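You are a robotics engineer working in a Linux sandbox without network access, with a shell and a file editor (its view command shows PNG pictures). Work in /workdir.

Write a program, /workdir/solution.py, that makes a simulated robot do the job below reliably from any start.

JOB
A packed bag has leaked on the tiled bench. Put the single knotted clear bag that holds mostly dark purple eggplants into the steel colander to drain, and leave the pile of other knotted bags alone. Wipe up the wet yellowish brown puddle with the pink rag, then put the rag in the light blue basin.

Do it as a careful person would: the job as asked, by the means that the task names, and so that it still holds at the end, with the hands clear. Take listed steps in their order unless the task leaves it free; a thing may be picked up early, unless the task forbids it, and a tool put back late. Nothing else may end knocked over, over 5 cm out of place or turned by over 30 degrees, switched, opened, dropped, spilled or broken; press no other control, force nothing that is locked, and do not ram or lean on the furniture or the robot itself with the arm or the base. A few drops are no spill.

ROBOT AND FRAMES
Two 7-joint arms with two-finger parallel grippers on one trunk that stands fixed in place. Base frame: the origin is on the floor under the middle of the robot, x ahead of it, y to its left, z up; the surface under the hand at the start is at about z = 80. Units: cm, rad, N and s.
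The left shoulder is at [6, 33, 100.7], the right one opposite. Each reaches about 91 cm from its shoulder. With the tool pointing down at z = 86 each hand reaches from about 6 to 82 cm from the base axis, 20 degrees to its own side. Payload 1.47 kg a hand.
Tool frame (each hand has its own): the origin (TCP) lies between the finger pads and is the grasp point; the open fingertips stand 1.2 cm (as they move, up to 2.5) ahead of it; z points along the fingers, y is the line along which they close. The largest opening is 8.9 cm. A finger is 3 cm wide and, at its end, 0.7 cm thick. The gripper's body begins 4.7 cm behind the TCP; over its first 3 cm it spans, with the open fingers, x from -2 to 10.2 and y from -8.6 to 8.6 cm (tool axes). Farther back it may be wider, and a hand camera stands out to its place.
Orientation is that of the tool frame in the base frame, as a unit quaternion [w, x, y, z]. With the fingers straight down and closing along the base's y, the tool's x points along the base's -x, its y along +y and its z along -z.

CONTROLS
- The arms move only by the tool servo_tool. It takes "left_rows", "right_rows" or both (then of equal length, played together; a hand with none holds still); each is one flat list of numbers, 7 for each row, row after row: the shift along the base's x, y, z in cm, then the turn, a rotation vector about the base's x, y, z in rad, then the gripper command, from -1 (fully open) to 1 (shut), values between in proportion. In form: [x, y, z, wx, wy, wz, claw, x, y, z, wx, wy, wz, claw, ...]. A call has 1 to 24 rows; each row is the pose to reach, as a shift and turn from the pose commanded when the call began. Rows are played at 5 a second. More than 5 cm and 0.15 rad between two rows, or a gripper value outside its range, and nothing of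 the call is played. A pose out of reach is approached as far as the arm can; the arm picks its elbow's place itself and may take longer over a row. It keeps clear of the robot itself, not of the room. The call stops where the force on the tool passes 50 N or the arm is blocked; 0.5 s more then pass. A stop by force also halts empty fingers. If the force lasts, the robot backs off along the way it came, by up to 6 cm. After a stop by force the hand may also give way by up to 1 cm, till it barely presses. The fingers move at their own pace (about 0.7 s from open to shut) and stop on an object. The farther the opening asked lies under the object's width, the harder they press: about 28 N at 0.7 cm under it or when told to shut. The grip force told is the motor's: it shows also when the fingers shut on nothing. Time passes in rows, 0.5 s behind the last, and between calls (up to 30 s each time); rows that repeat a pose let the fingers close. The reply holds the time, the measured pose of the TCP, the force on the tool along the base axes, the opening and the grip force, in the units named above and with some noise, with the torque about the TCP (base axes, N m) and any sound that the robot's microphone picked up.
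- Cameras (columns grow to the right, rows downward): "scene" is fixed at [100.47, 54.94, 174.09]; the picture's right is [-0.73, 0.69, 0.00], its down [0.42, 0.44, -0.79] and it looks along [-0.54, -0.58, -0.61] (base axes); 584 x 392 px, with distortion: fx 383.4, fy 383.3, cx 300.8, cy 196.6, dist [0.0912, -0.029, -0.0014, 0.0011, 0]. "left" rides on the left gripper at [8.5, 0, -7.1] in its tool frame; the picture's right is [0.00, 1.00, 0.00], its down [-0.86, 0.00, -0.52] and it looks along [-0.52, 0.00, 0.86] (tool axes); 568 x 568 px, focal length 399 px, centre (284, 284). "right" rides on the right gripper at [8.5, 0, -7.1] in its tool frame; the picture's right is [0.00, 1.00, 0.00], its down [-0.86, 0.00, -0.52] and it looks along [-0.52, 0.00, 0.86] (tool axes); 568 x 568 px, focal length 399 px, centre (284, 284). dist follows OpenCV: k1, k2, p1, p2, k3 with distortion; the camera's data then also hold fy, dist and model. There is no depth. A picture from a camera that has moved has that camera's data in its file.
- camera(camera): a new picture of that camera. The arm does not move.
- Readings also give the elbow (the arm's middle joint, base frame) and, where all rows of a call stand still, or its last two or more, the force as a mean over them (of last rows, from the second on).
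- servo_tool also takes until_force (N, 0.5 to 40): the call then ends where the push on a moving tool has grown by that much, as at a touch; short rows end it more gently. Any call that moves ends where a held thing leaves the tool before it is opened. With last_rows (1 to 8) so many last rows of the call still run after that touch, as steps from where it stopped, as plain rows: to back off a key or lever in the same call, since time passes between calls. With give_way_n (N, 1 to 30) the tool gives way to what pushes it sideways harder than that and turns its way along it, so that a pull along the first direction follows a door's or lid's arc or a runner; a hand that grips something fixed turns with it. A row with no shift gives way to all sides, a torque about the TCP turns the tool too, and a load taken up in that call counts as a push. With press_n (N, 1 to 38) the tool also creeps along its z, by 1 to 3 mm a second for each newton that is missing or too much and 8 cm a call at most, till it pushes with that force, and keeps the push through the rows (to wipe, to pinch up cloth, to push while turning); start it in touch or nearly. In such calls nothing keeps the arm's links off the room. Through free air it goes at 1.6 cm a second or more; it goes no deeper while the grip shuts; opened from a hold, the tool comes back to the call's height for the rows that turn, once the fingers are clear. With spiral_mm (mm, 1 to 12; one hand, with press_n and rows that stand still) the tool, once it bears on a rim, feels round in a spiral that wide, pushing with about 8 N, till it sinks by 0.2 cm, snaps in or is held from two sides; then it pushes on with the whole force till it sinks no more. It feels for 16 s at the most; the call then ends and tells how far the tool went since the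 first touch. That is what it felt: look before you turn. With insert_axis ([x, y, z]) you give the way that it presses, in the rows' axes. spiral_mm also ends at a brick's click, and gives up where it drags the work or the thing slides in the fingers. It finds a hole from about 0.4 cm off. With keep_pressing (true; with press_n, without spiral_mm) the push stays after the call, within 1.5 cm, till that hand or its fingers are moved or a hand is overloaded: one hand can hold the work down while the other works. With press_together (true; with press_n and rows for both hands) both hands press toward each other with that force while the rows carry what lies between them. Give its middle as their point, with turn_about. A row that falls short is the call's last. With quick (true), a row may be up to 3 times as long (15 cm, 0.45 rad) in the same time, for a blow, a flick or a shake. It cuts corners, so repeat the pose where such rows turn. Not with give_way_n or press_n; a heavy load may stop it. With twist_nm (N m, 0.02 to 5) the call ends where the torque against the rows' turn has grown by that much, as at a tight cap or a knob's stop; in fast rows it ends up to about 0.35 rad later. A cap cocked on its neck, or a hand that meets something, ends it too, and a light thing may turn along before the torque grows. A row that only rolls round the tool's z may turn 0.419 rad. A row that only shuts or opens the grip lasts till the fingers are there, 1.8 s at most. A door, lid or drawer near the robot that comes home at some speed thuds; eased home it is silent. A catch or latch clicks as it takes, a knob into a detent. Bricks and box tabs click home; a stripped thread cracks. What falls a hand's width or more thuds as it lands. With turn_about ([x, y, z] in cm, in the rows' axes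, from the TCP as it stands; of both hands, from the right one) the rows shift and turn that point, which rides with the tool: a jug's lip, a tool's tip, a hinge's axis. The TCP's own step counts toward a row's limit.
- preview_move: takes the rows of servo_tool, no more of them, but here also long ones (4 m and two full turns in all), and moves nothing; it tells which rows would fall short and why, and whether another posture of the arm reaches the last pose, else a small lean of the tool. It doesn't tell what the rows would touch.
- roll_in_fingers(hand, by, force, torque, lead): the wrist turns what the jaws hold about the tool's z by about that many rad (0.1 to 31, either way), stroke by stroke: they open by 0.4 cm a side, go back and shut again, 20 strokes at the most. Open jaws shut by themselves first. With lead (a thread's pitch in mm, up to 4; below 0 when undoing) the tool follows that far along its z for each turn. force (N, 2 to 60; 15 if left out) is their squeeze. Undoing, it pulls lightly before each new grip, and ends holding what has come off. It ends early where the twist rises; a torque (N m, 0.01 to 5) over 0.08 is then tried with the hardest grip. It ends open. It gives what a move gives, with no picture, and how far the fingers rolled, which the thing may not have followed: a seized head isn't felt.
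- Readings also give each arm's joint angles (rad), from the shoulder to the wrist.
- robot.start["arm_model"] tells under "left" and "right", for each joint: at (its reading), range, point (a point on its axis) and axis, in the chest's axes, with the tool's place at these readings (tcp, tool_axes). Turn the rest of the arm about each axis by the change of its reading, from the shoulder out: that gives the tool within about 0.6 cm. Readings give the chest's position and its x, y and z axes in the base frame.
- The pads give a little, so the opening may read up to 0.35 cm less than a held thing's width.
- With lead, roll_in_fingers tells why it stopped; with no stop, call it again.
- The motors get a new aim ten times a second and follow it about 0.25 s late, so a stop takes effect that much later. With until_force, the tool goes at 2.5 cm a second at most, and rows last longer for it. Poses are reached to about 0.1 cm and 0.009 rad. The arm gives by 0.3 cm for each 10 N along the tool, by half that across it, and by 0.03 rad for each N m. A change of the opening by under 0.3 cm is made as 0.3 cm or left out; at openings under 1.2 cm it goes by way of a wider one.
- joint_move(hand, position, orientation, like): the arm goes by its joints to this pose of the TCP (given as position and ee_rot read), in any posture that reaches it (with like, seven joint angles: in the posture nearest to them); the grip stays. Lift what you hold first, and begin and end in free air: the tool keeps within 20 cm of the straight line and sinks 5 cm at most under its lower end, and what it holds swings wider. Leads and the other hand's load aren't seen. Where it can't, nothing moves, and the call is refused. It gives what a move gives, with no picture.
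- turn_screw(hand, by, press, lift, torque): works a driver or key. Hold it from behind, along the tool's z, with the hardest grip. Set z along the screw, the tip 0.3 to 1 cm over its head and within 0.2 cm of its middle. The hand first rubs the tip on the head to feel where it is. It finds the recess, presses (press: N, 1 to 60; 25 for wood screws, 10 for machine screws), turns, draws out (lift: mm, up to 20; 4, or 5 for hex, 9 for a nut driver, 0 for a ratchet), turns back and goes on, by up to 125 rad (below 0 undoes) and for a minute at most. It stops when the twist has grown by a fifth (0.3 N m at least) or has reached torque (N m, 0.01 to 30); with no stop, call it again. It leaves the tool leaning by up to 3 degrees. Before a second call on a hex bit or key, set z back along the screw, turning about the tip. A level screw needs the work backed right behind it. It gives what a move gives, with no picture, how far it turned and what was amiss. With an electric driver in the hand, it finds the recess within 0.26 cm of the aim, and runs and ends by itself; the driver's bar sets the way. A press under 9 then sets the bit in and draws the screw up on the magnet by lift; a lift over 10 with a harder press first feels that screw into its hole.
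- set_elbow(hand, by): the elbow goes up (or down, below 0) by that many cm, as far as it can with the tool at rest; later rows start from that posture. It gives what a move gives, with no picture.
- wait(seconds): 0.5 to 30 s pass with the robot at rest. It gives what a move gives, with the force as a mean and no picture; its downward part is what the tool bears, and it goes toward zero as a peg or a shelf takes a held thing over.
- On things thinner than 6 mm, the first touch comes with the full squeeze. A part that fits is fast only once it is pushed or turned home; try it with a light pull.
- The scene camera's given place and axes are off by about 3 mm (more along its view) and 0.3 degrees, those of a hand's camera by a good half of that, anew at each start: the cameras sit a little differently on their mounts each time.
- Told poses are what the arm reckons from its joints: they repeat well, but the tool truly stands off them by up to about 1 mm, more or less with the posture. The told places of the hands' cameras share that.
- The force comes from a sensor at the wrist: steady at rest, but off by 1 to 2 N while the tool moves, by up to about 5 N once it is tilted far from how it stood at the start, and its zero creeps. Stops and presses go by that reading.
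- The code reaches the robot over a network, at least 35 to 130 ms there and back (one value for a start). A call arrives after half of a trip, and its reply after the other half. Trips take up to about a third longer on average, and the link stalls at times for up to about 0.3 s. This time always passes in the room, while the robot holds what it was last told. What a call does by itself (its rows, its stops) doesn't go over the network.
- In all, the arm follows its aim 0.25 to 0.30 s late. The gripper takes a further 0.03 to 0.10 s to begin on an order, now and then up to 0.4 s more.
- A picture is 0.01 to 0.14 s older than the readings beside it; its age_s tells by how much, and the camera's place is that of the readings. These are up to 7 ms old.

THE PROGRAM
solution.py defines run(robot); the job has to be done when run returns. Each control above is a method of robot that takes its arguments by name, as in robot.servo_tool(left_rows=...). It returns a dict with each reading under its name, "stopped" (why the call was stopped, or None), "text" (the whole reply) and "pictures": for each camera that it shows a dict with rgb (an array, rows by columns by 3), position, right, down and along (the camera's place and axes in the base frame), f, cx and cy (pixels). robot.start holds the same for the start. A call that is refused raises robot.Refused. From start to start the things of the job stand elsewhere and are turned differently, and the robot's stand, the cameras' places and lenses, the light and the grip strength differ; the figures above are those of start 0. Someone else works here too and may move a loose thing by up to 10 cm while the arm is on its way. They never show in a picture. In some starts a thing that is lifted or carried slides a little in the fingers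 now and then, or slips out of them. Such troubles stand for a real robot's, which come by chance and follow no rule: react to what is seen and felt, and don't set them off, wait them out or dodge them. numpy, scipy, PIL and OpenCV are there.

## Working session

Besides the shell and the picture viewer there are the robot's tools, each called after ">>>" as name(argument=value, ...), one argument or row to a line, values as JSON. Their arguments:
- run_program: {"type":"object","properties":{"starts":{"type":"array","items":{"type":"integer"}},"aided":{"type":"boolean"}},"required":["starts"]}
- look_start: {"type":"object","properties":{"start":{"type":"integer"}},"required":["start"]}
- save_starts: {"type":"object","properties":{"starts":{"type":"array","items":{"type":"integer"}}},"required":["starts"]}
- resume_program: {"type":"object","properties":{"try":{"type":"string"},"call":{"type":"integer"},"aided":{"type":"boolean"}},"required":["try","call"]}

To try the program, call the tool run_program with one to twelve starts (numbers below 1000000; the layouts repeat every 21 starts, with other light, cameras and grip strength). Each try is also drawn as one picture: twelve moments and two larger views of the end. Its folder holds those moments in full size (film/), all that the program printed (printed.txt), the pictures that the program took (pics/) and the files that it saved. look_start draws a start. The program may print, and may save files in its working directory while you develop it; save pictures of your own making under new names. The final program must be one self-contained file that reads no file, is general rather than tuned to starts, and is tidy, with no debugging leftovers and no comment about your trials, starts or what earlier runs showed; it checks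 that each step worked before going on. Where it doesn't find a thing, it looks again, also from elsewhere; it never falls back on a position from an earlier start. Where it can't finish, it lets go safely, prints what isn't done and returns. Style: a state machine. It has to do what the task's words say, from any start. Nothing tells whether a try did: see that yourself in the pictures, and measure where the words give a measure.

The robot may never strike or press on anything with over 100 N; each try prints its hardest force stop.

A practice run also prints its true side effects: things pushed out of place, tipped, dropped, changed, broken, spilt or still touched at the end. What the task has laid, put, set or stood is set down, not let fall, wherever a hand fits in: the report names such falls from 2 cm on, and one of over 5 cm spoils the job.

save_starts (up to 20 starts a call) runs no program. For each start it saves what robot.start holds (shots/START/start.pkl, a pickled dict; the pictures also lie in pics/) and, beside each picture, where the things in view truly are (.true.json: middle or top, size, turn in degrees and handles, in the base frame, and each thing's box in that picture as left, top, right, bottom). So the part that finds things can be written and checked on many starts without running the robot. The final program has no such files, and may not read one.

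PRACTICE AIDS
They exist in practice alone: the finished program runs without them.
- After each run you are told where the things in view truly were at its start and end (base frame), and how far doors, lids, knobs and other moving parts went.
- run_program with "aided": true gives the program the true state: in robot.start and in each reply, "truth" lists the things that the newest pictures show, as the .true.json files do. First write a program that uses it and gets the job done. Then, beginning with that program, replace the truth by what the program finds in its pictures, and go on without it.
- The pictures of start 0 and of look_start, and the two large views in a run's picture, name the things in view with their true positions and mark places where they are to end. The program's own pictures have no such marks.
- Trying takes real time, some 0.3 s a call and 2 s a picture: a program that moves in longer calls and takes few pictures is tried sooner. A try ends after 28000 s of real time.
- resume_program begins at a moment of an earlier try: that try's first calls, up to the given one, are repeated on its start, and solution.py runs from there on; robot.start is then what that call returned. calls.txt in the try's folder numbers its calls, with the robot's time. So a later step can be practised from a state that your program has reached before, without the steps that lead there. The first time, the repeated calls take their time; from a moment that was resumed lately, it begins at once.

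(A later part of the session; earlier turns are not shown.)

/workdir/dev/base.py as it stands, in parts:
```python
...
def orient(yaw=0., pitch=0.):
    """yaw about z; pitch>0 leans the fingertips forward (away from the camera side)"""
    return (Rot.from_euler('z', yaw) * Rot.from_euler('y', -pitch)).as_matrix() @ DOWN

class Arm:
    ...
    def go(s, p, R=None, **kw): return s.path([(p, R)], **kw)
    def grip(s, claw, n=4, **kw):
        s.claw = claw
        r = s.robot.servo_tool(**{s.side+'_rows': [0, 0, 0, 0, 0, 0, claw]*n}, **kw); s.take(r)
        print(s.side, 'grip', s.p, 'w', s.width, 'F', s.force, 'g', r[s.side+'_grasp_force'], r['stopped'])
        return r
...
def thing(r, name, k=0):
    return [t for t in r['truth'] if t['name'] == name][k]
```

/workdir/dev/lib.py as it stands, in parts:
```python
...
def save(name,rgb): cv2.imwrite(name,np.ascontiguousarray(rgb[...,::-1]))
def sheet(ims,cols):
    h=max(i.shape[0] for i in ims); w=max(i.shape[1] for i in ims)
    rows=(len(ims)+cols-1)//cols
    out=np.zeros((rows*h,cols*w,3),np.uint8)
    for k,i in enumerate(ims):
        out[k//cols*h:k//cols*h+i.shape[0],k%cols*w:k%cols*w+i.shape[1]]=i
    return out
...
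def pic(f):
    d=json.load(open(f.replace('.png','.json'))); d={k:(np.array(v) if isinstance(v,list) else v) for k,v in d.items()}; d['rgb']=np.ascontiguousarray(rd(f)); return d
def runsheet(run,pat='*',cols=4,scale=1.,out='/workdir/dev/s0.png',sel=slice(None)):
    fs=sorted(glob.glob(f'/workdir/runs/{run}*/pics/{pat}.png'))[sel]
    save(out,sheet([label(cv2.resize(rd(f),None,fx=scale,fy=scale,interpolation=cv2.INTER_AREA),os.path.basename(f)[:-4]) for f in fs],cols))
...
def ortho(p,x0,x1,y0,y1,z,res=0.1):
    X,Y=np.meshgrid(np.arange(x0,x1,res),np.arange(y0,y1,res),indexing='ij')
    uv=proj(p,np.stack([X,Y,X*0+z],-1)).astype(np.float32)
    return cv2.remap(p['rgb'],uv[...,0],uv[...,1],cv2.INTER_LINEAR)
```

>>> run_program(
  starts=[2],
  aided=true,
)

```text
start 2: the program ran to its end; ended at 74 s after 61 calls; force stops 0; side effects: knotted bag was let fall 2 cm into its place; picture: runs/004_start2/film.png
truly, at the start (base frame, cm): knotted bag middle [37.8, -19.9, 83.4], turned -89.0 degrees; colander middle [37.9, 5.6, 86.2], turned 117.0 degrees; pink rag middle [86.5, -62.9, 80.9], its own corners [[79.8, -59.3, 80.1], [80.3, -68.7, 80.1], [94.8, -65.4, 80.1], [93.6, -56.1, 80.1]], 46% lying open; small basin middle [33.7, -68.1, 86.0], turned 45.0 degrees; knotted bag middle [32.2, -27.0, 83.9], turned -82.0 degrees
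truly, at the end (base frame, cm): knotted bag middle [36.4, -12.2, 82.4]; colander middle [37.9, 5.6, 86.2], turned 117.0 degrees; pink rag middle [86.5, -62.9, 80.9], its own corners [[79.8, -59.3, 80.1], [80.3, -68.7, 80.1], [94.8, -65.4, 80.1], [93.6, -56.1, 80.1]], 46% lying open; small basin middle [33.7, -68.1, 86.0], turned 45.0 degrees; weathered board middle [74.8, -72.7, 80.8], turned -95.0 degrees; eggplant middle [88.4, -48.1, 81.8], turned -106.0 degrees; eggplant middle [91.4, -73.0, 81.9], turned 11.0 degrees; eggplant middle [94.2, -51.5, 82.3], turned 99.0 degrees; eggplant middle [97.9, -56.0, 82.0], turned 22.0 degrees; eggplant middle [97.3, -67.6, 82.1], turned -66.0 degrees; eggplant middle [98.4, -52.6, 81.4], turned 83.0 degrees; eggplant middle [98.3, -72.1, 82.4], turned 41.0 degrees; eggplant middle [101.3, -60.5, 81.9], turned 88.0 degrees; eggplant middle [101.3, -63.7, 82.1], turned 122.0 degrees; eggplant middle [101.0, -57.4, 81.9], turned 39.0 degrees; eggplant middle [97.1, -50.3, 82.1], turned -49.0 degrees
1, -0.134, 1.581, 0.152]
right_elbow: [14.39, -38.6, 128.73]
right joints allow a turn about the tool's z of: [2.967, -3.665]
chest position: [-0.0, 0.01, 100.71]
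chest axes: [[1.0, 0.0, 0.0], [0.0, 1.0, -0.0001], [0.0, 0.0001, 1.0]]
right t 69.2 p [ 71.97 -60.92 105.  ] err [-0.03 -0.02  0.  ] w 8.89 F [ 0.4 -0.1  0. ] g 0.0 None
    {'name': 'knotted bag', 'centre': [36.4, -12.2, 82.4], 'corners': [[41.6, -10.6, 82.2], [32.0, -8.9, 82.2], [32.8, -15.4, 83.7], [38.8, -16.5, 81.6]], 'top_z': 86.7}
    {'name': 'colander', 'centre': [37.9, 5.6, 86.2], 'yaw': 117.0, 'tilt': 0, 'foot_top_z': [80.0, 92.5]}
    {'name': 'pink rag', 'centre': [86.5, -62.9, 80.9], 'corners': [[96.5, -64.7, 80.7], [93.6, -56.1, 80.1], [77.1, -62.0, 81.9], [79.2, -68.0, 81.5]], 'top_z': 82.4, 'own_corners': [[79.8, -59.3, 80.1], [80.3, -68.7, 80.1], [94.8, -65.4, 80.1], [93.6, -56.1, 80.1]], 'lies_open': 0.46}
right t 71.0 p [ 79.03 -60.94  93.03] err [ 0.03 -0.04  0.03] w 8.89 F [ 0.   0.1 -0.1] g 0.1 None
    {'name': 'knotted bag', 'centre': [36.4, -12.2, 82.4], 'corners': [[41.6, -10.6, 82.2], [32.0, -8.9, 82.2], [32.8, -15.4, 83.7], [38.8, -16.5, 81.6]], 'top_z': 86.7}
    {'name': 'colander', 'centre': [37.9, 5.6, 86.2], 'yaw': 117.0, 'tilt': 0, 'foot_top_z': [80.0, 92.5]}
    {'name': 'pink rag', 'centre': [86.5, -62.9, 80.9], 'corners': [[96.5, -64.7, 80.7], [93.6, -56.1, 80.1], [77.1, -62.0, 81.9], [79.2, -68.0, 81.5]], 'top_z': 82.4, 'own_corners': [[79.8, -59.3, 80.1], [80.3, -68.7, 80.1], [94.8, -65.4, 80.1], [93.6, -56.1, 80.1]], 'lies_open': 0.46}
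79 0.4 every row is in reach
79 0.6 every row is in reach
79 0.8 every row is in reach
79 1.0 every row is in reach
82 0.4 every row is in reach
82 0.6 every row is in reach
82 0.8 every row is in reach
82 1.0 every row is in reach
86 0.4 right hand would fall short: row 1 (row 1: the arm is stretched; short by 4.4 cm and 0.087 rad; no c
86 0.6 right hand would fall short: row 1 (row 1: the arm is stretched; short by 0.6 cm and 0.0 rad; no cle
86 0.8 every row is in reach
86 1.0 every row is in reach
90 0.4 right hand would fall short: row 1 (row 1: the arm is stretched; short by 7.8 cm and 0.122 rad; no c
90 0.6 right hand would fall short: row 1 (row 1: the arm is stretched; short by 5.4 cm and 0.017 rad; no c
90 0.8 right hand would fall short: row 1 (row 1: the arm is stretched; short by 2.5 cm and 0.017 rad; no c
90 1.0 right hand would fall short: row 1 (row 1: the arm is stretched; short by 0.6 cm and 0.017 rad; no c
```

```bash
cd /workdir; r=$(ls runs | tail -1); cut -c1-200 runs/$r/printed.txt | grep -v "colander" | head -120; cd dev; python3 -c "
from lib import *
runsheet('$r',cols=5,scale=0.6,sel=slice(3,None))"
```

```text
left t 2.3 p [ 48.93 -19.   101.1 ] err [-1.07  0.9   1.1 ] w 8.89 F [ 0.   0.4 -0.1] g 0.0 None
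left grip [ 48.92 -19.02 101.1 ] w 0.0 F [0.  0.  0.2] g 22.4 None
left t 7.3 p [ 50.09 -19.93  84.12] err [ 0.09 -0.03  0.12] w 0.0 F [ 0.  -0.1 -0.2] g 22.7 None
left t 9.2 p [ 49.98 -19.94  82.46] err [-0.02 -0.04  2.46] w 0.0 F [-0.1  0.5  0.6] g 22.7 stopped in row 6 (left hand): the force on the tool changed by as much as was asked; the commanded pose now 
left t 10.1 p [ 49.98 -19.79  83.85] err [-0.02  0.11 -0.15] w 0.0 F [-0.1  0.1 -0.7] g 22.9 None
left grip [ 50.05 -19.84  83.92] w 2.2 F [0.  0.1 0.1] g 0.0 None
left t 13.4 p [ 49.96 -19.92  83.93] err [-0.04 -0.02 -0.07] w 2.2 F [-0.1  0.1 -0.2] g 0.1 None
left t 15.2 p [ 49.91 -19.87  82.53] err [-0.09  0.03  2.53] w 2.2 F [ 0.2 -0.1  0.3] g 0.1 stopped in row 6 (left hand): the force on the tool changed by as much as was asked; the commanded pose now 
left t 16.1 p [ 50.08 -19.87  83.92] err [ 0.08  0.03 -0.08] w 2.2 F [-0.2  0.1 -0.4] g 0.0 None
left grip [ 50.09 -19.93  83.99] w 4.46 F [-0.1 -0.1  0. ] g 0.1 None
left t 18.6 p [ 49.94 -19.91  83.99] err [-0.06 -0.01 -0.01] w 4.46 F [-0.1 -0.2 -0.1] g 0.0 None
left t 20.5 p [ 49.99 -19.93  82.38] err [-0.01 -0.03  2.38] w 4.46 F [0.  0.2 0.8] g 0.2 stopped in row 6 (left hand): the force on the tool changed by as much as was asked; the commanded pose now li
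left t 21.5 p [ 50.05 -19.87  84.08] err [0.05 0.03 0.08] w 4.46 F [0.2 0.4 0.4] g 0.1 None
left grip [ 50.06 -19.88  84.03] w 8.89 F [-0.2  0.   0.3] g 0.0 None
left t 24.2 p [ 49.9  -19.88  84.  ] err [-0.1   0.02  0.  ] w 8.89 F [0.2 0.2 0.3] g 0.1 None
left t 26.8 p [ 49.99 -19.93  81.23] err [-0.01 -0.03  1.23] w 8.89 F [0.  0.2 0.6] g 0.6 stopped in row 9 (left hand): the force on the tool changed by as much as was asked; the commanded pose now li
left t 27.8 p [ 50.04 -19.84  84.09] err [0.04 0.06 0.09] w 8.89 F [ 0.1 -0.1  0.5] g 0.1 None
left t 29.2 p [ 49.94 -19.98  94.91] err [-0.06 -0.08 -0.09] w 8.89 F [ 0.2 -0.1  0.2] g 0.1 None
left grip [ 49.93 -19.94  94.93] w 4.9 F [-0.1  0.2 -0.2] g 0.0 None
left t 32.7 p [ 35.8  -18.5   94.96] err [ 0.    0.   -0.04] w 4.9 F [-0.3  0.  -0.1] g 0.0 None
left t 33.8 p [ 35.84 -18.45  89.03] err [0.04 0.05 0.03] w 4.9 F [0.  0.2 0.5] g 0.1 None
left t 36.2 p [ 35.82 -18.62  86.58] err [ 0.02 -0.12  1.08] w 4.93 F [-0.9  0.1  5. ] g 0.9 stopped in row 9 (left hand): the force on the tool changed by as much as was asked; the commanded pose now
    {'name': 'knotted bag', 'centre': [38.9, -19.6, 83.7], 'corners': [[42.2, -24.1, 83.5], [41.1, -14.4, 83.5], [33.4, -15.8, 84.7], [36.4, -23.1, 82.1]], 'top_z': 87.2}
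    {'name': 'pink rag', 'centre': [86.5, -62.9, 80.9], 'corners': [[96.5, -64.7, 80.7], [93.6, -56.1, 80.1], [77.1, -62.0, 81.9], [79.2, -68.0, 81.5]], 'top_z': 82.4, 'own_corners': [[79.8, -59.3, 80
    {'name': 'knotted bag', 'centre': [33.4, -27.5, 83.4], 'yaw': -109.0, 'tilt': 0, 'foot_top_z': [80.0, 86.8]}
left t 37.3 p [ 35.77 -18.57  86.66] err [-0.05  0.05 -0.22] w 4.9 F [-0.5 -0.3  2.1] g 0.3 None
left grip [ 35.79 -18.5   86.67] w 0.97 F [ 0.2 -0.5  1.9] g 22.6 None
    {'name': 'knotted bag', 'centre': [39.5, -18.3, 83.8], 'corners': [[43.9, -21.5, 84.4], [39.9, -12.7, 83.7], [33.2, -17.7, 83.6], [40.4, -23.0, 83.0]], 'top_z': 87.4}
    {'name': 'pink rag', 'centre': [86.5, -62.9, 80.9], 'corners': [[96.5, -64.7, 80.7], [93.6, -56.1, 80.1], [77.1, -62.0, 81.9], [79.2, -68.0, 81.5]], 'top_z': 82.4, 'own_corners': [[79.8, -59.3, 80
    {'name': 'knotted bag', 'centre': [33.4, -27.5, 83.4], 'yaw': -109.0, 'tilt': 0, 'foot_top_z': [80.0, 86.8]}
left t 41.2 p [ 35.8  -18.47  91.93] err [ 0.    0.03 -0.07] w 0.0 F [ 0.2  0.  -0.2] g 0.0 stopped in row 4 (left hand): the held thing left the tool; the commanded pose is now the measured one
[0.2, 0.1, -0.4]
    {'name': 'knotted bag', 'centre': [36.4, -12.2, 82.4], 'corners': [[41.6, -10.6, 82.2], [32.0, -8.9, 82.2], [32.8, -15.4, 83.7], [38.8, -16.5, 81.6]], 'top_z': 86.7}
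    {'name': 'pink rag', 'centre': [86.5, -62.9, 80.9], 'corners': [[96.5, -64.7, 80.7], [93.6, -56.1, 80.1], [77.1, -62.0, 81.9], [79.2, -68.0, 81.5]], 'top_z': 82.4, 'own_corners': [[79.8, -59.3, 80
    {'name': 'knotted bag', 'centre': [33.4, -27.5, 83.4], 'yaw': -109.0, 'tilt': 0, 'foot_top_z': [80.0, 86.8]}
left t 44.9 p [ 35.74 -18.5  102.97] err [-0.06  0.   -0.03] w 0.0 F [ 0.1  0.2 -0.1] g 0.0 None
left t 48.1 p [ 36.47   6.52 102.98] err [ 0.07 -0.08 -0.02] w 0.0 F [0.1 0.3 0.1] g 0.1 None
    {'name': 'knotted bag', 'centre': [36.4, -12.2, 82.4], 'corners': [[41.6, -10.6, 82.2], [32.0, -8.9, 82.2], [32.8, -15.4, 83.7], [38.8, -16.5, 81.6]], 'top_z': 86.7}
    {'name': 'pink rag', 'centre': [86.5, -62.9, 80.9], 'corners': [[96.5, -64.7, 80.7], [93.6, -56.1, 80.1], [77.1, -62.0, 81.9], [79.2, -68.0, 81.5]], 'top_z': 82.4, 'own_corners': [[79.8, -59.3, 80
    {'name': 'knotted bag', 'centre': [33.4, -27.5, 83.4], 'yaw': -109.0, 'tilt': 0, 'foot_top_z': [80.0, 86.8]}
left t 51.0 p [36.44  6.65 92.07] err [0.04 0.05 0.07] w 0.0 F [-0.1  0.5 -0.1] g 0.1 None
left t 54.9 p [36.36  6.66 85.99] err [-0.04  0.06 -0.01] w 0.0 F [0.  0.  0.4] g 0.0 None
    {'name': 'knotted bag', 'centre': [36.4, -12.2, 82.4], 'corners': [[41.6, -10.6, 82.2], [32.0, -8.9, 82.2], [32.8, -15.4, 83.7], [38.8, -16.5, 81.6]], 'top_z': 86.7}
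    {'name': 'pink rag', 'centre': [86.5, -62.9, 80.9], 'corners': [[96.5, -64.7, 80.7], [93.6, -56.1, 80.1], [77.1, -62.0, 81.9], [79.2, -68.0, 81.5]], 'top_z': 82.4, 'own_corners': [[79.8, -59.3, 80
    {'name': 'knotted bag', 'centre': [33.4, -27.5, 83.4], 'yaw': -109.0, 'tilt': 0, 'foot_top_z': [80.0, 86.8]}
left grip [36.36  6.66 86.02] w 4.43 F [ 0.1 -0.2  0. ] g 0.0 None
left t 58.7 p [ 36.29   6.7  104.  ] err [-0.07  0.04 -0.02] w 4.43 F [0.2 0.2 0. ] g 0.0 None
    {'name': 'knotted bag', 'centre': [36.4, -12.2, 82.4], 'corners': [[41.6, -10.6, 82.2], [32.0, -8.9, 82.2], [32.8, -15.4, 83.7], [38.8, -16.5, 81.6]], 'top_z': 86.7}
    {'name': 'pink rag', 'centre': [86.5, -62.9, 80.9], 'corners': [[96.5, -64.7, 80.7], [93.6, -56.1, 80.1], [77.1, -62.0, 81.9], [79.2, -68.0, 81.5]], 'top_z': 82.4, 'own_corners': [[79.8, -59.3, 80
    {'name': 'knotted bag', 'centre': [33.4, -27.5, 83.4], 'yaw': -109.0, 'tilt': 0, 'foot_top_z': [80.0, 86.8]}
left t 60.9 p [ 35.05  29.99 115.02] err [ 0.05 -0.01  0.02] w 4.43 F [ 0.2 -0.1  0. ] g 0.0 None
right t 66.5 p [ 55.03 -47.97 112.01] err [0.03 0.03 0.01] w 8.89 F [ 0.2  0.3 -0.2] g 0.1 None
time: 66.5
left_position: [35.04, 29.92, 114.97]
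left_ee_rot: [0.002, 0.001, 1.0, 0.001]
left_wrist_force: [0.3, 0.1, -0.3]
left_wrist_torque: [-0.01, 0.05, 0.0]
left_width: 4.43
left_grasp_force: 0.0
left_joint angles: [0.595, -0.62, -0.298, 2.033, -0.178, 1.703, -2.819]
left_elbow: [-3.92, 41.5, 127.51]
right_position: [55.03, -47.97, 112.01]
right_ee_rot: [0.0, 0.984, -0.176, -0.001]
right_wrist_force: [0.2, 0.3, -0.2]
right_wrist_torque: [-0.04, 0.02, 0.0]
right_width: 8.89
right_grasp_force: 0.1
right_joint angles: [-0.963, 0.195, 0.773, 1.421, -0.134, 1.581, 0.152]
right_elbow: [14.39, -38.6, 128.73]
right joints allow a turn about the tool's z of: [2.967, -3.665]
chest position: [-0.0, 0.01, 100.71]
chest axes: [[1.0, 0.0, 0.0], [0.0, 1.0, -0.0001], [0.0, 0.0001, 1.0]]
right t 69.2 p [ 71.97 -60.92 105.  ] err [-0.03 -0.02  0.  ] w 8.89 F [ 0.4 -0.1  0. ] g 0.0 None
    {'name': 'knotted bag', 'centre': [36.4, -12.2, 82.4], 'corners': [[41.6, -10.6, 82.2], [32.0, -8.9, 82.2], [32.8, -15.4, 83.7], [38.8, -16.5, 81.6]], 'top_z': 86.7}
    {'name': 'pink rag', 'centre': [86.5, -62.9, 80.9], 'corners': [[96.5, -64.7, 80.7], [93.6, -56.1, 80.1], [77.1, -62.0, 81.9], [79.2, -68.0, 81.5]], 'top_z': 82.4, 'own_corners': [[79.8, -59.3, 80
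right t 71.0 p [ 79.03 -60.94  93.03] err [ 0.03 -0.04  0.03] w 8.89 F [ 0.   0.1 -0.1] g 0.1 None
    {'name': 'knotted bag', 'centre': [36.4, -12.2, 82.4], 'corners': [[41.6, -10.6, 82.2], [32.0, -8.9, 82.2], [32.8, -15.4, 83.7], [38.8, -16.5, 81.6]], 'top_z': 86.7}
    {'name': 'pink rag', 'centre': [86.5, -62.9, 80.9], 'corners': [[96.5, -64.7, 80.7], [93.6, -56.1, 80.1], [77.1, -62.0, 81.9], [79.2, -68.0, 81.5]], 'top_z': 82.4, 'own_corners': [[79.8, -59.3, 80
79 0.4 every row is in reach
79 0.6 every row is in reach
79 0.8 every row is in reach
79 1.0 every row is in reach
82 0.4 every row is in reach
82 0.6 every row is in reach
82 0.8 every row is in reach
82 1.0 every row is in reach
86 0.4 right hand would fall short: row 1 (row 1: the arm is stretched; short by 4.4 cm and 0.087 rad; no c
86 0.6 right hand would fall short: row 1 (row 1: the arm is stretched; short by 0.6 cm and 0.0 rad; no cle
86 0.8 every row is in reach
86 1.0 every row is in reach
90 0.4 right hand would fall short: row 1 (row 1: the arm is stretched; short by 7.8 cm and 0.122 rad; no c
90 0.6 right hand would fall short: row 1 (row 1: the arm is stretched; short by 5.4 cm and 0.017 rad; no c
90 0.8 right hand would fall short: row 1 (row 1: the arm is stretched; short by 2.5 cm and 0.017 rad; no c
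90 1.0 right hand would fall short: row 1 (row 1: the arm is stretched; short by 0.6 cm and 0.017 rad; no c
```

View /workdir/dev/s0.png

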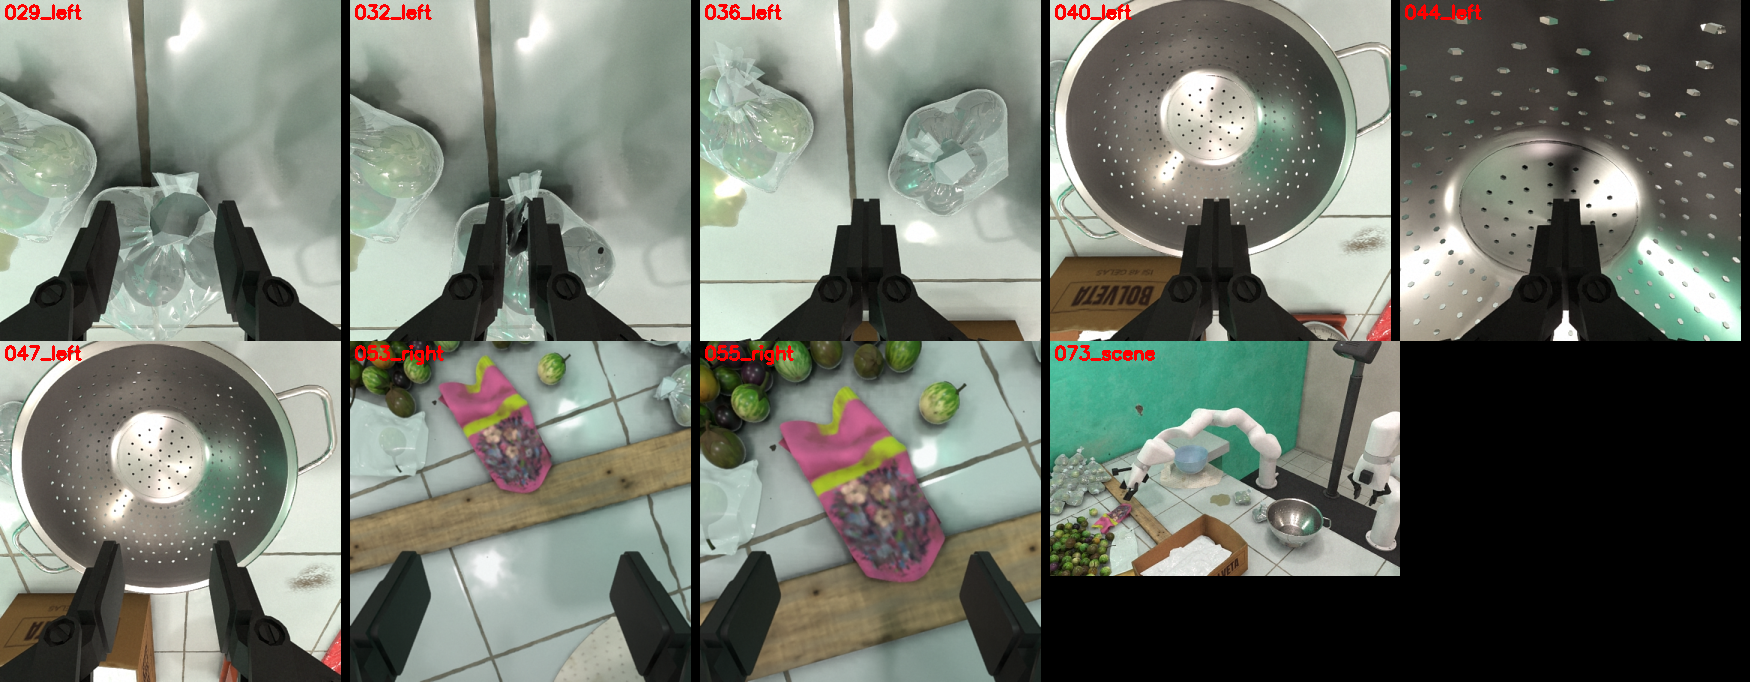

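```bash
cd /workdir/dev; python3 -c "
from lib import *
runsheet('004',pat='0[23][269]_left',cols=3,scale=1)"; grep -n "" ../runs/004_start2/calls.txt | sed -n '24,36p' | cut -c1-150
```

```text
24:24 37.3 s servo_tool
25:25 39.7 s servo_tool
26:26 39.9 s camera
27:27 41.2 s servo_tool
28:28 42.9 s wait
29:29 43.0 s camera
30:30 44.9 s servo_tool
31:31 48.1 s servo_tool
32:32 48.4 s camera
33:33 51.0 s servo_tool
34:34 54.9 s servo_tool
35:35 55.0 s camera
36:36 57.0 s servo_tool
```

View /workdir/dev/s0.png

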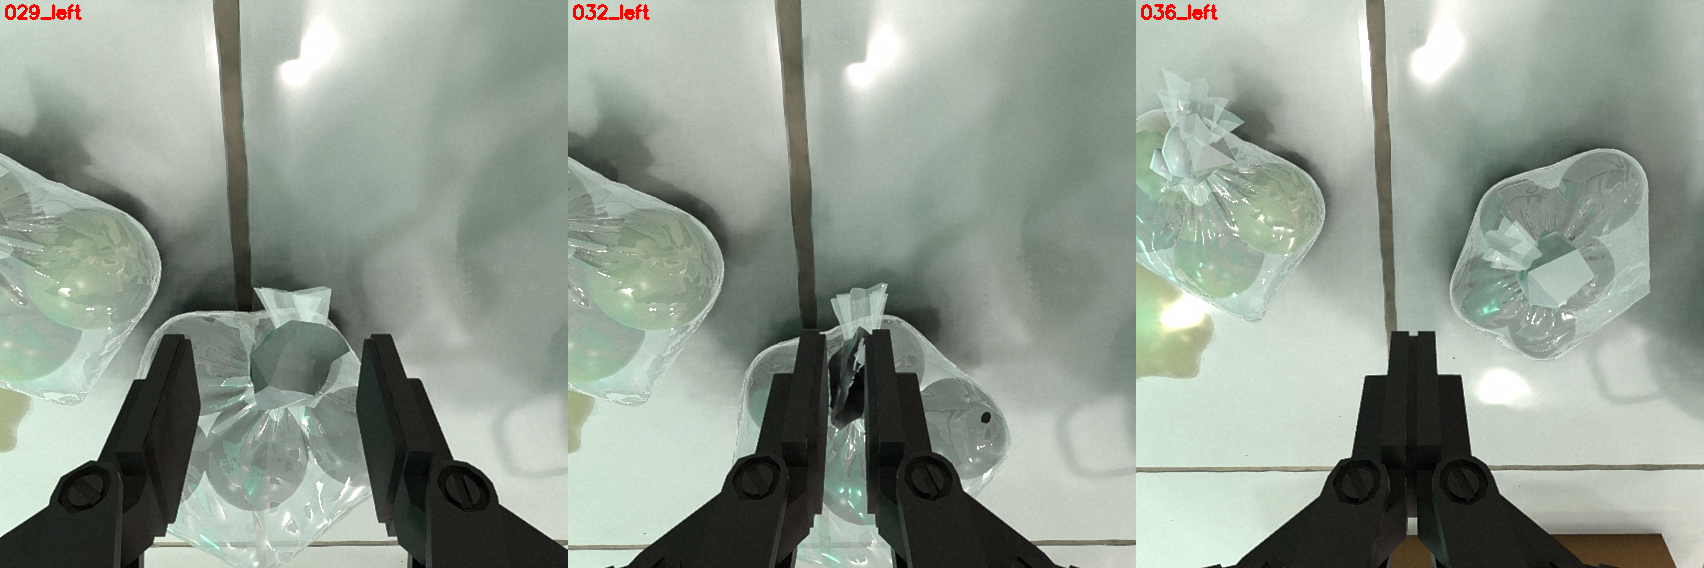

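```bash
cd /workdir/dev; python3 -c "
from lib import *
ims=[]
for f,z in (('003_start2/pics/007_left',82),('003_start2/pics/000_left',82),('004_start2/pics/036_left',82)):
    p=pic('/workdir/runs/'+f+'.png'); o=ortho(p,24,48,-34,-6,z,0.05).copy()
    for x in range(24,48,2): cv2.putText(o,str(x),(0,(x-24)*20+4),0,0.4,(255,0,0)); o[(x-24)*20,::4]=(255,0,0)
    for y in range(-34,-6,2): cv2.putText(o,str(y),((y+34)*20-10,12),0,0.4,(255,0,0)); o[::4,(y+34)*20]=(255,0,0)
    ims.append(o)
save('s0.png',sheet(ims,3))"
```

```text
(no output)
```

View /workdir/dev/s0.png

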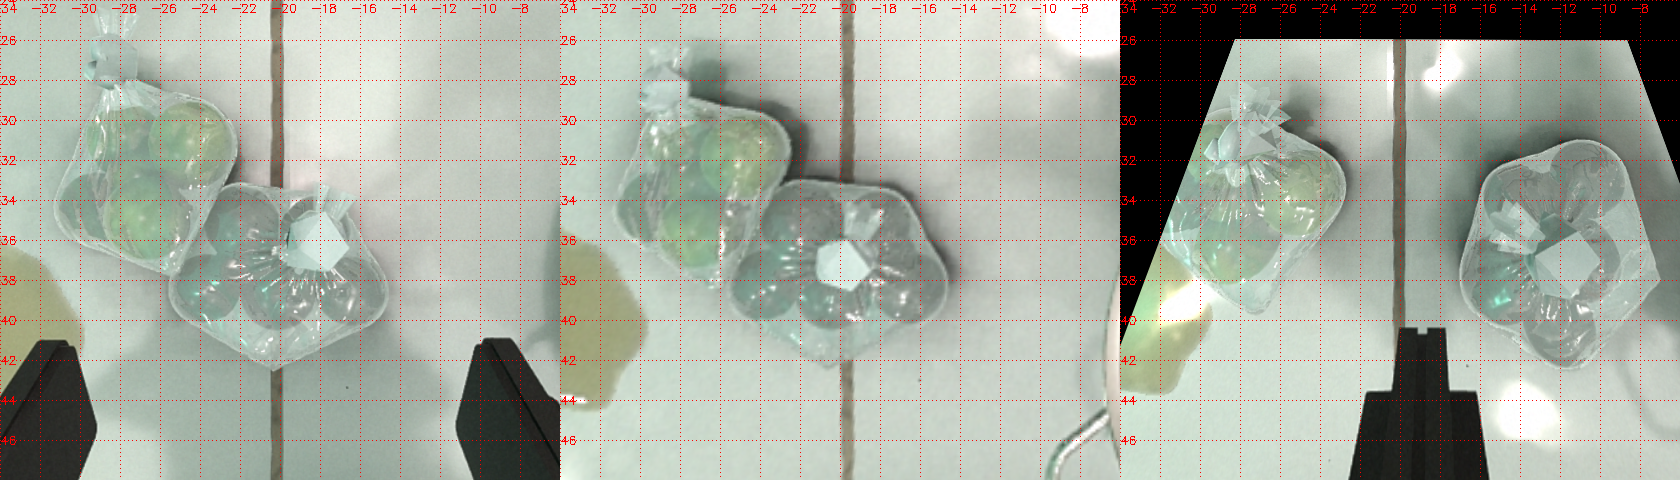

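```bash
cd /workdir; sed -i 's/, r\[.stopped.\])$/, (r["stopped"] or "")[:70])/' dev/base.py; cat >> dev/base.py <<'E'
def show(r, names=('knotted bag',)):
    for t in r['truth']:
        if t['name'] in names: print('   ',t['name'],*[t.get(k,'') for k in ('centre','yaw','tilt','top_z','lies_open')])
def claw(w): return float(np.clip(1-2*w/8.9,-1,1))
def layout(robot):
    C=[[36.0,27.8],[49.9,49.3],[37.9,5.6],[45.3,25.9],[45.0,32.9],[34.6,18.2],[41.1,26.6],[51.4,25.8],[42.5,15.1],[42.8,46.9],[37.1,25.3],[42.1,42.1],[40.9,19.2],[40.8,33.4],[38.7,27.1],[49.3,26.5],[40.9,13.7],[39.6,22.4],[38.2,31.8],[43.9,46.6],[48.6,30.7]]
    return int(np.argmin(np.linalg.norm(np.array(C)-thing(robot.start,'colander')['centre'][:2],axis=1)))
E
cat dev/base.py > solution.py; cat >> solution.py <<'E'
def run(robot):
    L, Rr = Arm(robot,'left'), Arm(robot,'right')
    bag = np.array([t for t in robot.start['truth'] if t['name']=='knotted bag' and t['centre'][0]>36][0]['centre'])
    col = np.array(thing(robot.start,'colander')['centre'])
    v = {0:0,3:1,4:2,6:3}[layout(robot)]
    Rr.go([40,-55,118])
    if v in (0,1):
        k = bag+[-1.8,1.4,0]; R=orient(0); z=87.2; w0=4.9; w1=[0,1.4][v]
    elif v==2:
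        k = bag+[-1.8,1.4,0]; R=orient(-1.57); z=87.2; w0=4.9; w1=0
    else:
        k = bag+[-0.4,0.6,0]; R=orient(-1.57); z=82.8; w0=8.9; w1=5.5
    L.claw=claw(w0)
    L.go([k[0],k[1],96],R); show(robot.camera(camera='left')); L.go([k[0],k[1],90]); 
    L.go([k[0],k[1],z],step=0.5,until_force=8); show(robot.camera(camera='left'))
    for w in np.linspace(w0,w1,4)[1:]: L.grip(claw(w),2)
    show(robot.camera(camera='left'))
    L.go([k[0],k[1],z+5],step=0.7); print(robot.wait(seconds=1)['left_wrist_force']);show(robot.camera(camera='left'))
    t = col+k-bag
    L.go([k[0],k[1],z+15],step=2); L.go([t[0],t[1],z+15],step=3); show(robot.camera(camera='left'))
    L.go([t[0],t[1],z+6],step=2); L.go([t[0],t[1],z+2],step=.4,until_force=2); show(robot.camera(camera='left'))
    L.grip(claw(w0)); L.go(L.p+[0,0,18]); show(robot.camera(camera='left'))
E
cat > dev/log.sh <<'E'
#!/bin/bash
# usage: log.sh N  -> printed.txt of the last N runs
cd /workdir/runs; for r in $(ls | tail -${1:-1}); do echo "== $r"; cut -c1-${2:-170} $r/printed.txt; done
E
chmod +x dev/log.sh
```

```text
(no output)
```

>>> run_program(
  starts=[0,3,4,6],
  aided=true,
)

```text
start 0: the program ran to its end; ended at 28 s after 22 calls; force stops 0; side effects: full bag is still touched; picture: runs/005_start0/film.png
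truly, at the start (base frame, cm): knotted bag middle [37.8, -4.9, 83.4], turned -89.0 degrees; colander middle [36.0, 27.8, 86.2], turned -16.0 degrees; pink rag middle [86.5, -47.9, 80.9], its own corners [[79.8, -44.4, 80.1], [80.3, -53.7, 80.1], [94.8, -50.4, 80.1], [93.6, -41.1, 80.1]], 46% lying open; small basin middle [48.1, -58.3, 86.0], turned -89.0 degrees; knotted bag middle [32.2, -12.0, 83.9], turned -82.0 degrees; dotted cloth middle [48.0, -56.3, 80.5], its own corners [[62.8, -42.8, 80.1], [64.0, -72.1, 80.1], [32.8, -72.9, 80.1], [32.5, -40.9, 80.1]], 85% lying open
truly, at the end (base frame, cm): knotted bag middle [37.0, 33.1, 104.4]; colander middle [36.0, 27.8, 86.2], turned -16.0 degrees; pink rag middle [86.5, -47.9, 80.9], its own corners [[79.8, -44.4, 80.1], [80.3, -53.7, 80.1], [94.8, -50.4, 80.1], [93.6, -41.1, 80.1]], 46% lying open; small basin middle [48.1, -58.3, 86.0], turned -89.0 degrees; dotted cloth middle [48.0, -56.3, 80.5], its own corners [[62.8, -42.8, 80.1], [64.0, -72.1, 80.1], [32.8, -72.9, 80.1], [32.5, -40.9, 80.1]], 85% lying open
right t 1.0 p [ 40.08 -54.99 118.05] err [0.08 0.01 0.05] w 8.88 F [0.4 0.5 0.4] g 0.0 
left t 2.8 p [35.97 -3.43 96.05] err [-0.03  0.07  0.05] w 4.88 F [ 0.1 -0.1  0.4] g 0.1 
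    knotted bag [37.8, -4.9, 83.4] -89.0 0  
    knotted bag [32.2, -12.0, 83.9] -82.0 32  
left t 3.8 p [36.07 -3.57 89.97] err [ 0.07 -0.07 -0.03] w 4.88 F [ 0.2 -0.1  0.3] g 0.1 
left t 5.6 p [36.01 -3.47 87.15] err [ 0.01  0.03 -0.05] w 4.88 F [ 0.  -0.2  0. ] g 0.1 
    knotted bag [37.8, -4.9, 83.4] -89.0 0  
    knotted bag [32.2, -12.0, 83.9] -82.0 32  
left grip [35.99 -3.44 87.17] w 3.28 F [ 0.1 -0.1  0.1] g 0.1 
left grip [35.95 -3.57 87.46] w 1.76 F [ 0.1 -0.3  3.7] g 7.4 
left grip [35.94 -3.5  87.28] w 1.28 F [-0.3 -0.5  1.6] g 27.0 
    knotted bag [39.2, -2.5, 83.6]   88.6 
    knotted bag [32.2, -11.5, 83.4] -84.0 13  
left t 13.7 p [36.02 -3.48 92.13] err [ 0.02  0.02 -0.07] w 0.16 F [ 0.2 -0.2 -0.9] g 16.8 
[-0.1, 0.1, -1.2]
    knotted bag [38.9, -1.1, 88.9]   93.8 
    knotted bag [32.2, -11.5, 83.4] -84.0 13  
left t 17.1 p [ 35.99  -3.49 102.2 ] err [-0.01  0.01  0.  ] w 0.12 F [-0.1  0.  -1.2] g 15.7 
left t 19.9 p [ 34.13  29.24 102.19] err [-0.07  0.04 -0.01] w 0.12 F [ 0.2 -0.2 -0.8] g 16.7 
    knotted bag [37.1, 31.7, 99.1]   103.9 
left t 21.5 p [34.25 29.16 93.22] err [ 0.05 -0.04  0.02] w 0.12 F [ 0.1 -0.2 -1.1] g 17.4 
left t 24.4 p [34.26 29.16 89.78] err [ 0.06 -0.04  0.58] w 0.16 F [-0.3 -0.2  0.5] g 17.0 stopped in row 11 (left hand): the force on the tool changed by as muc
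    knotted bag [37.5, 31.7, 86.9]   91.6 
    knotted bag [32.2, -11.5, 83.4] -84.0 13  
left grip [34.26 29.17 89.76] w 4.92 F [ 0.  -0.3 -0.1] g 0.1 
left t 27.8 p [ 34.17  29.21 107.68] err [-0.09  0.04 -0.08] w 4.92 F [-0.3 -0.3 -1.3] g 0.0 
    knotted bag [37.0, 33.1, 104.4]   109.6

start 3: the program ran to its end; ended at 30 s after 22 calls; force stops 0; side effects: none; picture: runs/005_start3/film.png
truly, at the start (base frame, cm): knotted bag middle [37.8, -9.9, 83.4], turned -89.0 degrees; colander middle [45.3, 25.9, 86.2], turned 86.0 degrees; pink rag middle [86.5, -52.9, 80.9], its own corners [[79.8, -49.4, 80.1], [80.3, -58.7, 80.1], [94.8, -55.4, 80.1], [93.6, -46.1, 80.1]], 46% lying open; small basin middle [51.7, -49.1, 86.0], turned 116.0 degrees; knotted bag middle [32.2, -17.0, 83.9], turned -82.0 degrees; dotted cloth middle [52.6, -50.9, 80.6], its own corners [[44.9, -69.2, 80.1], [31.4, -43.3, 80.1], [59.4, -29.4, 80.1], [71.4, -58.3, 82.3]], 83% lying open
truly, at the end (base frame, cm): knotted bag middle [33.3, -8.9, 82.4]; colander middle [45.3, 25.9, 86.2], turned 86.0 degrees; pink rag middle [86.5, -52.9, 80.9], its own corners [[79.8, -49.4, 80.1], [80.3, -58.7, 80.1], [94.8, -55.4, 80.1], [93.6, -46.1, 80.1]], 46% lying open; small basin middle [51.7, -49.1, 86.0], turned 116.0 degrees; dotted cloth middle [52.6, -50.9, 80.6], its own corners [[44.9, -69.2, 80.1], [31.4, -43.3, 80.1], [59.4, -29.4, 80.1], [71.4, -58.3, 82.3]], 83% lying open
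right t 1.5 p [ 40.03 -54.99 118.03] err [0.03 0.01 0.03] w 8.9 F [0.3 0.5 0.2] g 0.0 
left t 3.3 p [35.92 -8.48 95.96] err [-0.08  0.02 -0.04] w 4.86 F [0.1 0.1 0.2] g 0.1 
    knotted bag [37.8, -9.9, 83.4] -89.0 0  
    knotted bag [32.2, -17.0, 83.9] -82.0 32  
left t 4.6 p [36.02 -8.53 90.01] err [ 0.02 -0.03  0.01] w 4.86 F [-0.2  0.   0.3] g 0.1 
left t 6.5 p [36.   -8.48 87.19] err [ 0.    0.02 -0.01] w 4.86 F [ 0.1 -0.1  0. ] g 0.1 
    knotted bag [37.8, -9.9, 83.4] -89.0 0  
    knotted bag [32.2, -17.0, 83.9] -82.0 32  
left grip [35.99 -8.48 87.21] w 3.68 F [-0.1  0.   0.2] g 0.0 
left grip [36.09 -8.53 87.41] w 3.01 F [-0.1  0.3  2.7] g 12.6 
left grip [36.06 -8.49 87.33] w 1.25 F [0.2 0.5 2.6] g 0.0 stopped in row 2 (left hand): the held thing left the tool; the comman
    knotted bag [41.4, -8.3, 84.0]   87.8 
    knotted bag [33.0, -17.2, 83.4] -102.0 0  
left t 14.1 p [36.05 -8.56 92.19] err [ 0.05 -0.06 -0.01] w 1.34 F [-0.1  0.1 -0.1] g 0.0 
[0.0, 0.1, 0.0]
    knotted bag [33.3, -8.9, 82.4]   86.7 
    knotted bag [29.1, -19.5, 83.0]   86.4 
left t 17.8 p [ 35.98  -8.44 102.18] err [-0.02  0.06 -0.02] w 1.34 F [-0.1  0.  -0.2] g 0.1 
left t 21.0 p [ 43.48  27.36 102.18] err [-0.02  0.06 -0.02] w 1.34 F [-0.3  0.1 -0.2] g 0.0 
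    knotted bag [33.3, -8.9, 82.4]   86.7 
left t 22.8 p [43.51 27.21 93.28] err [ 0.01 -0.09  0.08] w 1.34 F [0.2 0.1 0.2] g 0.0 
left t 25.7 p [43.47 27.31 89.2 ] err [-0.03  0.01  0.  ] w 1.34 F [-0.1  0.6 -0.1] g 0.0 
    knotted bag [33.3, -8.9, 82.4]   86.7 
left grip [43.48 27.32 89.2 ] w 4.86 F [-0.1  0.4  0. ] g 0.0 
left t 29.4 p [ 43.47  27.29 107.14] err [-0.01 -0.03 -0.06] w 4.86 F [ 0.3  0.3 -0.3] g 0.0 
    knotted bag [33.3, -8.9, 82.4]   86.7

start 4: the program crashed; ended at 23 s after 19 calls; force stops 0; side effects: colander tipped; colander was pushed out of place; colander is still touched; picture: runs/005_start4/film.png
truly, at the start (base frame, cm): knotted bag middle [37.8, -9.9, 83.4], turned -89.0 degrees; colander middle [45.0, 32.9, 86.2], turned -150.0 degrees; pink rag middle [86.5, -52.9, 80.9], its own corners [[79.8, -49.3, 80.1], [80.3, -58.7, 80.1], [94.8, -55.4, 80.1], [93.6, -46.1, 80.1]], 46% lying open; small basin middle [54.6, -43.9, 86.0], turned 88.0 degrees; knotted bag middle [32.2, -17.0, 83.9], turned -82.0 degrees
truly, at the end (base frame, cm): knotted bag middle [39.6, -14.8, 82.4]; colander middle [45.9, 28.8, 88.7], turned -117.0 degrees; pink rag middle [86.5, -52.9, 80.9], its own corners [[79.8, -49.3, 80.1], [80.3, -58.7, 80.1], [94.8, -55.4, 80.1], [93.6, -46.1, 80.1]], 46% lying open; small basin middle [54.6, -43.9, 86.0], turned 88.0 degrees; knotted bag middle [29.5, -17.6, 83.0]; dotted cloth middle [54.6, -46.0, 80.5], its own corners [[39.3, -58.8, 80.1], [39.3, -29.3, 80.1], [70.6, -30.0, 80.1], [69.6, -62.0, 80.1]], 86% lying open; clear bag middle [80.8, 3.9, 85.4], its own corners [[66.3, 6.0, 85.6], [69.2, -4.8, 85.7], [95.1, 1.8, 85.4], [92.2, 12.3, 83.8]], 99% lying open
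99 117.99] err [ 0.    0.01 -0.01] w 8.9 F [-0.1  0.7  0.5] g 0.0 
left t 7.5 p [36.   -8.53 95.99] err [ 0.   -0.03 -0.01] w 4.86 F [0.2 0.2 0.1] g 0.0 
    knotted bag [37.8, -9.9, 83.4] -89.0 0  
    knotted bag [32.2, -17.0, 83.9] -82.0 32  
left t 8.6 p [36.   -8.39 90.02] err [0.   0.11 0.02] w 4.86 F [ 0.4  0.  -0.1] g 0.1 
left t 10.4 p [35.99 -8.6  87.22] err [-0.01 -0.1   0.02] w 4.86 F [0.3 0.3 0. ] g 0.1 
    knotted bag [37.8, -9.9, 83.4] -90.0 0  
    knotted bag [32.2, -17.0, 83.9] -82.0 30  
left grip [36.02 -8.57 87.27] w 3.58 F [0.5 0.3 2. ] g 10.3 
left grip [35.96 -8.56 87.23] w 2.24 F [0.5 0.7 1.7] g 19.7 
left grip [35.95 -8.62 87.43] w 1.15 F [ 0.2 -0.4  5.2] g 24.3 
    knotted bag [37.9, -9.9, 82.6]   86.4 
    knotted bag [30.6, -17.9, 83.4] -90.0 13  
left t 16.2 p [36.03 -8.47 91.99] err [ 0.03  0.03 -0.21] w 0.48 F [ 0.6  0.6 -1.4] g 8.3 
[0.4, 0.1, -0.1]
    knotted bag [39.6, -14.8, 82.4]   86.7 
    knotted bag [29.5, -17.6, 83.0]   86.4 
left t 18.6 p [36.04 -8.51 93.31] err [ 0.04 -0.01 -8.89] w 0.0 F [ 0.3  0.2 -0.2] g 23.0 stopped in row 1 (left hand): the held thing left the tool; the comman
left t 21.0 p [39.88 13.81 98.26] err [ -3.32 -20.49  -3.94] w 0.0 F [ 0.4 -0.2 -0.5] g 22.5 stopped in row 10 (left hand): the arm was blocked (forearm on somethi
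    knotted bag [39.6, -14.8, 82.4]   86.7 
    knotted bag [29.5, -17.6, 83.0]   86.4 
left t 21.9 p [39.87 14.64 98.11] err [ -3.33 -19.66   4.91] w 0.0 F [ 0.3 -0.5  0. ] g 23.2 
Traceback (most recent call last):
  File "solution.py", line 79, in run
    L.go([t[0],t[1],z+6],step=2); L.go([t[0],t[1],z+2],step=.4,until_force=2); show(robot.camera(camera='left'))
                                  ~~~~^^^^^^^^^^^^^^^^^^^^^^^^^^^^^^^^^^^^^^^
  File "solution.py", line 42, in go
    def go(s, p, R=None, **kw): return s.path([(p, R)], **kw)
                                       ~~~~~~^^^^^^^^^^^^^^^^
  File "solution.py", line 37, in path
    r = s.robot.servo_tool(**{s.side+'_rows': s.flat(rows[i:i+24])}, **kw)
Refused: row 1 steps farther than a row can; nothing moved

start 6: the program crashed; ended at 25 s after 19 calls; force stops 0; side effects: colander tipped; colander was pushed out of place; colander is still touched; full bag is still touched; picture: runs/005_start6/film.png
truly, at the start (base frame, cm): knotted bag middle [37.8, -9.9, 83.4], turned -89.0 degrees; colander middle [41.1, 26.6, 86.2], turned -166.0 degrees; pink rag middle [86.5, -52.9, 80.9], its own corners [[79.8, -49.4, 80.1], [80.3, -58.7, 80.1], [94.8, -55.4, 80.1], [93.6, -46.1, 80.1]], 46% lying open; small basin middle [31.2, -58.5, 86.0], turned -77.0 degrees; knotted bag middle [32.2, -17.0, 83.9], turned -82.0 degrees; dotted cloth middle [30.8, -56.4, 79.5], its own corners [[41.6, -40.2, 80.1], [49.6, -68.7, 80.1], [18.9, -75.3, 80.1], [15.7, -44.7, 74.2]], 80% lying open
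truly, at the end (base frame, cm): knotted bag middle [39.9, 16.8, 96.4]; colander middle [40.2, 27.5, 88.5], turned -160.0 degrees; pink rag middle [86.5, -52.9, 80.9], its own corners [[79.8, -49.4, 80.1], [80.3, -58.7, 80.1], [94.8, -55.4, 80.1], [93.6, -46.1, 80.1]], 46% lying open; small basin middle [31.2, -58.5, 86.0], turned -77.0 degrees; knotted bag middle [33.2, -16.9, 83.4], turned -101.0 degrees; dotted cloth middle [30.8, -56.4, 79.5], its own corners [[41.6, -40.2, 80.1], [49.6, -68.7, 80.1], [18.9, -75.3, 80.1], [15.7, -44.7, 74.2]], 80% lying open; clear bag middle [80.8, 3.9, 85.4], its own corners [[66.3, 6.0, 85.6], [69.2, -4.9, 85.7], [95.1, 1.8, 85.4], [92.2, 12.2, 83.8]], 99% lying open
right t 1.1 p [ 39.99 -54.97 118.  ] err [-0.01  0.03  0.  ] w 8.88 F [-0.2  0.5  0.8] g 0.0 
left t 5.1 p [37.38 -9.3  95.95] err [-0.02  0.   -0.05] w 8.88 F [ 0.3 -0.4 -0.3] g 0.1 
    knotted bag [37.8, -9.9, 83.4] -89.0 0  
    knotted bag [32.2, -17.0, 83.9] -82.0 32  
left t 6.3 p [37.34 -9.3  90.  ] err [-0.06  0.    0.  ] w 8.88 F [ 0.  -0.3  0.1] g 0.0 
left t 9.9 p [37.49 -9.27 82.82] err [0.09 0.03 0.02] w 8.88 F [ 0.  -0.2  0.3] g 0.0 
    knotted bag [37.5, -9.7, 82.4]   86.7 
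    knotted bag [32.1, -16.9, 83.4] -89.0 13  
left grip [37.47 -9.31 82.92] w 7.96 F [-0.4  0.1  2.6] g 4.0 
left grip [37.36 -9.34 83.12] w 7.0 F [-1.3 -0.2  5. ] g 13.0 
left grip [37.41 -9.34 83.2 ] w 6.4 F [-1.4  0.6  6.6] g 23.4 
    knotted bag [37.7, -9.8, 82.4]   86.7 
    knotted bag [32.1, -16.9, 83.4] -89.0 13  
left t 16.3 p [37.49 -9.29 87.45] err [ 0.09  0.01 -0.35] w 6.19 F [-0.1  0.  -1.2] g 23.7 
[-0.3, -0.2, -1.2]
    knotted bag [37.9, -9.8, 86.4]   90.8 
    knotted bag [33.2, -16.9, 83.4] -101.0 0  
left t 20.0 p [37.35 -9.26 97.79] err [-0.05  0.04 -0.01] w 6.19 F [ 0.3 -0.1 -1.2] g 23.9 
left t 22.6 p [39.72 16.85 97.88] err [ -0.98 -10.35   0.08] w 6.24 F [ 0.2 -6.2  0.3] g 24.4 
    knotted bag [40.1, 16.2, 96.9]   101.3 
    knotted bag [33.2, -16.9, 83.4] -101.0 0  
left t 23.6 p [39.62 17.14 97.74] err [ -1.08 -10.06   8.94] w 6.24 F [ 0.1 -5.6  0.6] g 25.0 
Traceback (most recent call last):
  File "solution.py", line 79, in run
    L.go([t[0],t[1],z+6],step=2); L.go([t[0],t[1],z+2],step=.4,until_force=2); show(robot.camera(camera='left'))
                                  ~~~~^^^^^^^^^^^^^^^^^^^^^^^^^^^^^^^^^^^^^^^
  File "solution.py", line 42, in go
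    def go(s, p, R=None, **kw): return s.path([(p, R)], **kw)
                                       ~~~~~~^^^^^^^^^^^^^^^^
  File "solution.py", line 37, in path
    r = s.robot.servo_tool(**{s.side+'_rows': s.flat(rows[i:i+24])}, **kw)
Refused: row 1 steps farther than a row can; nothing moved
```

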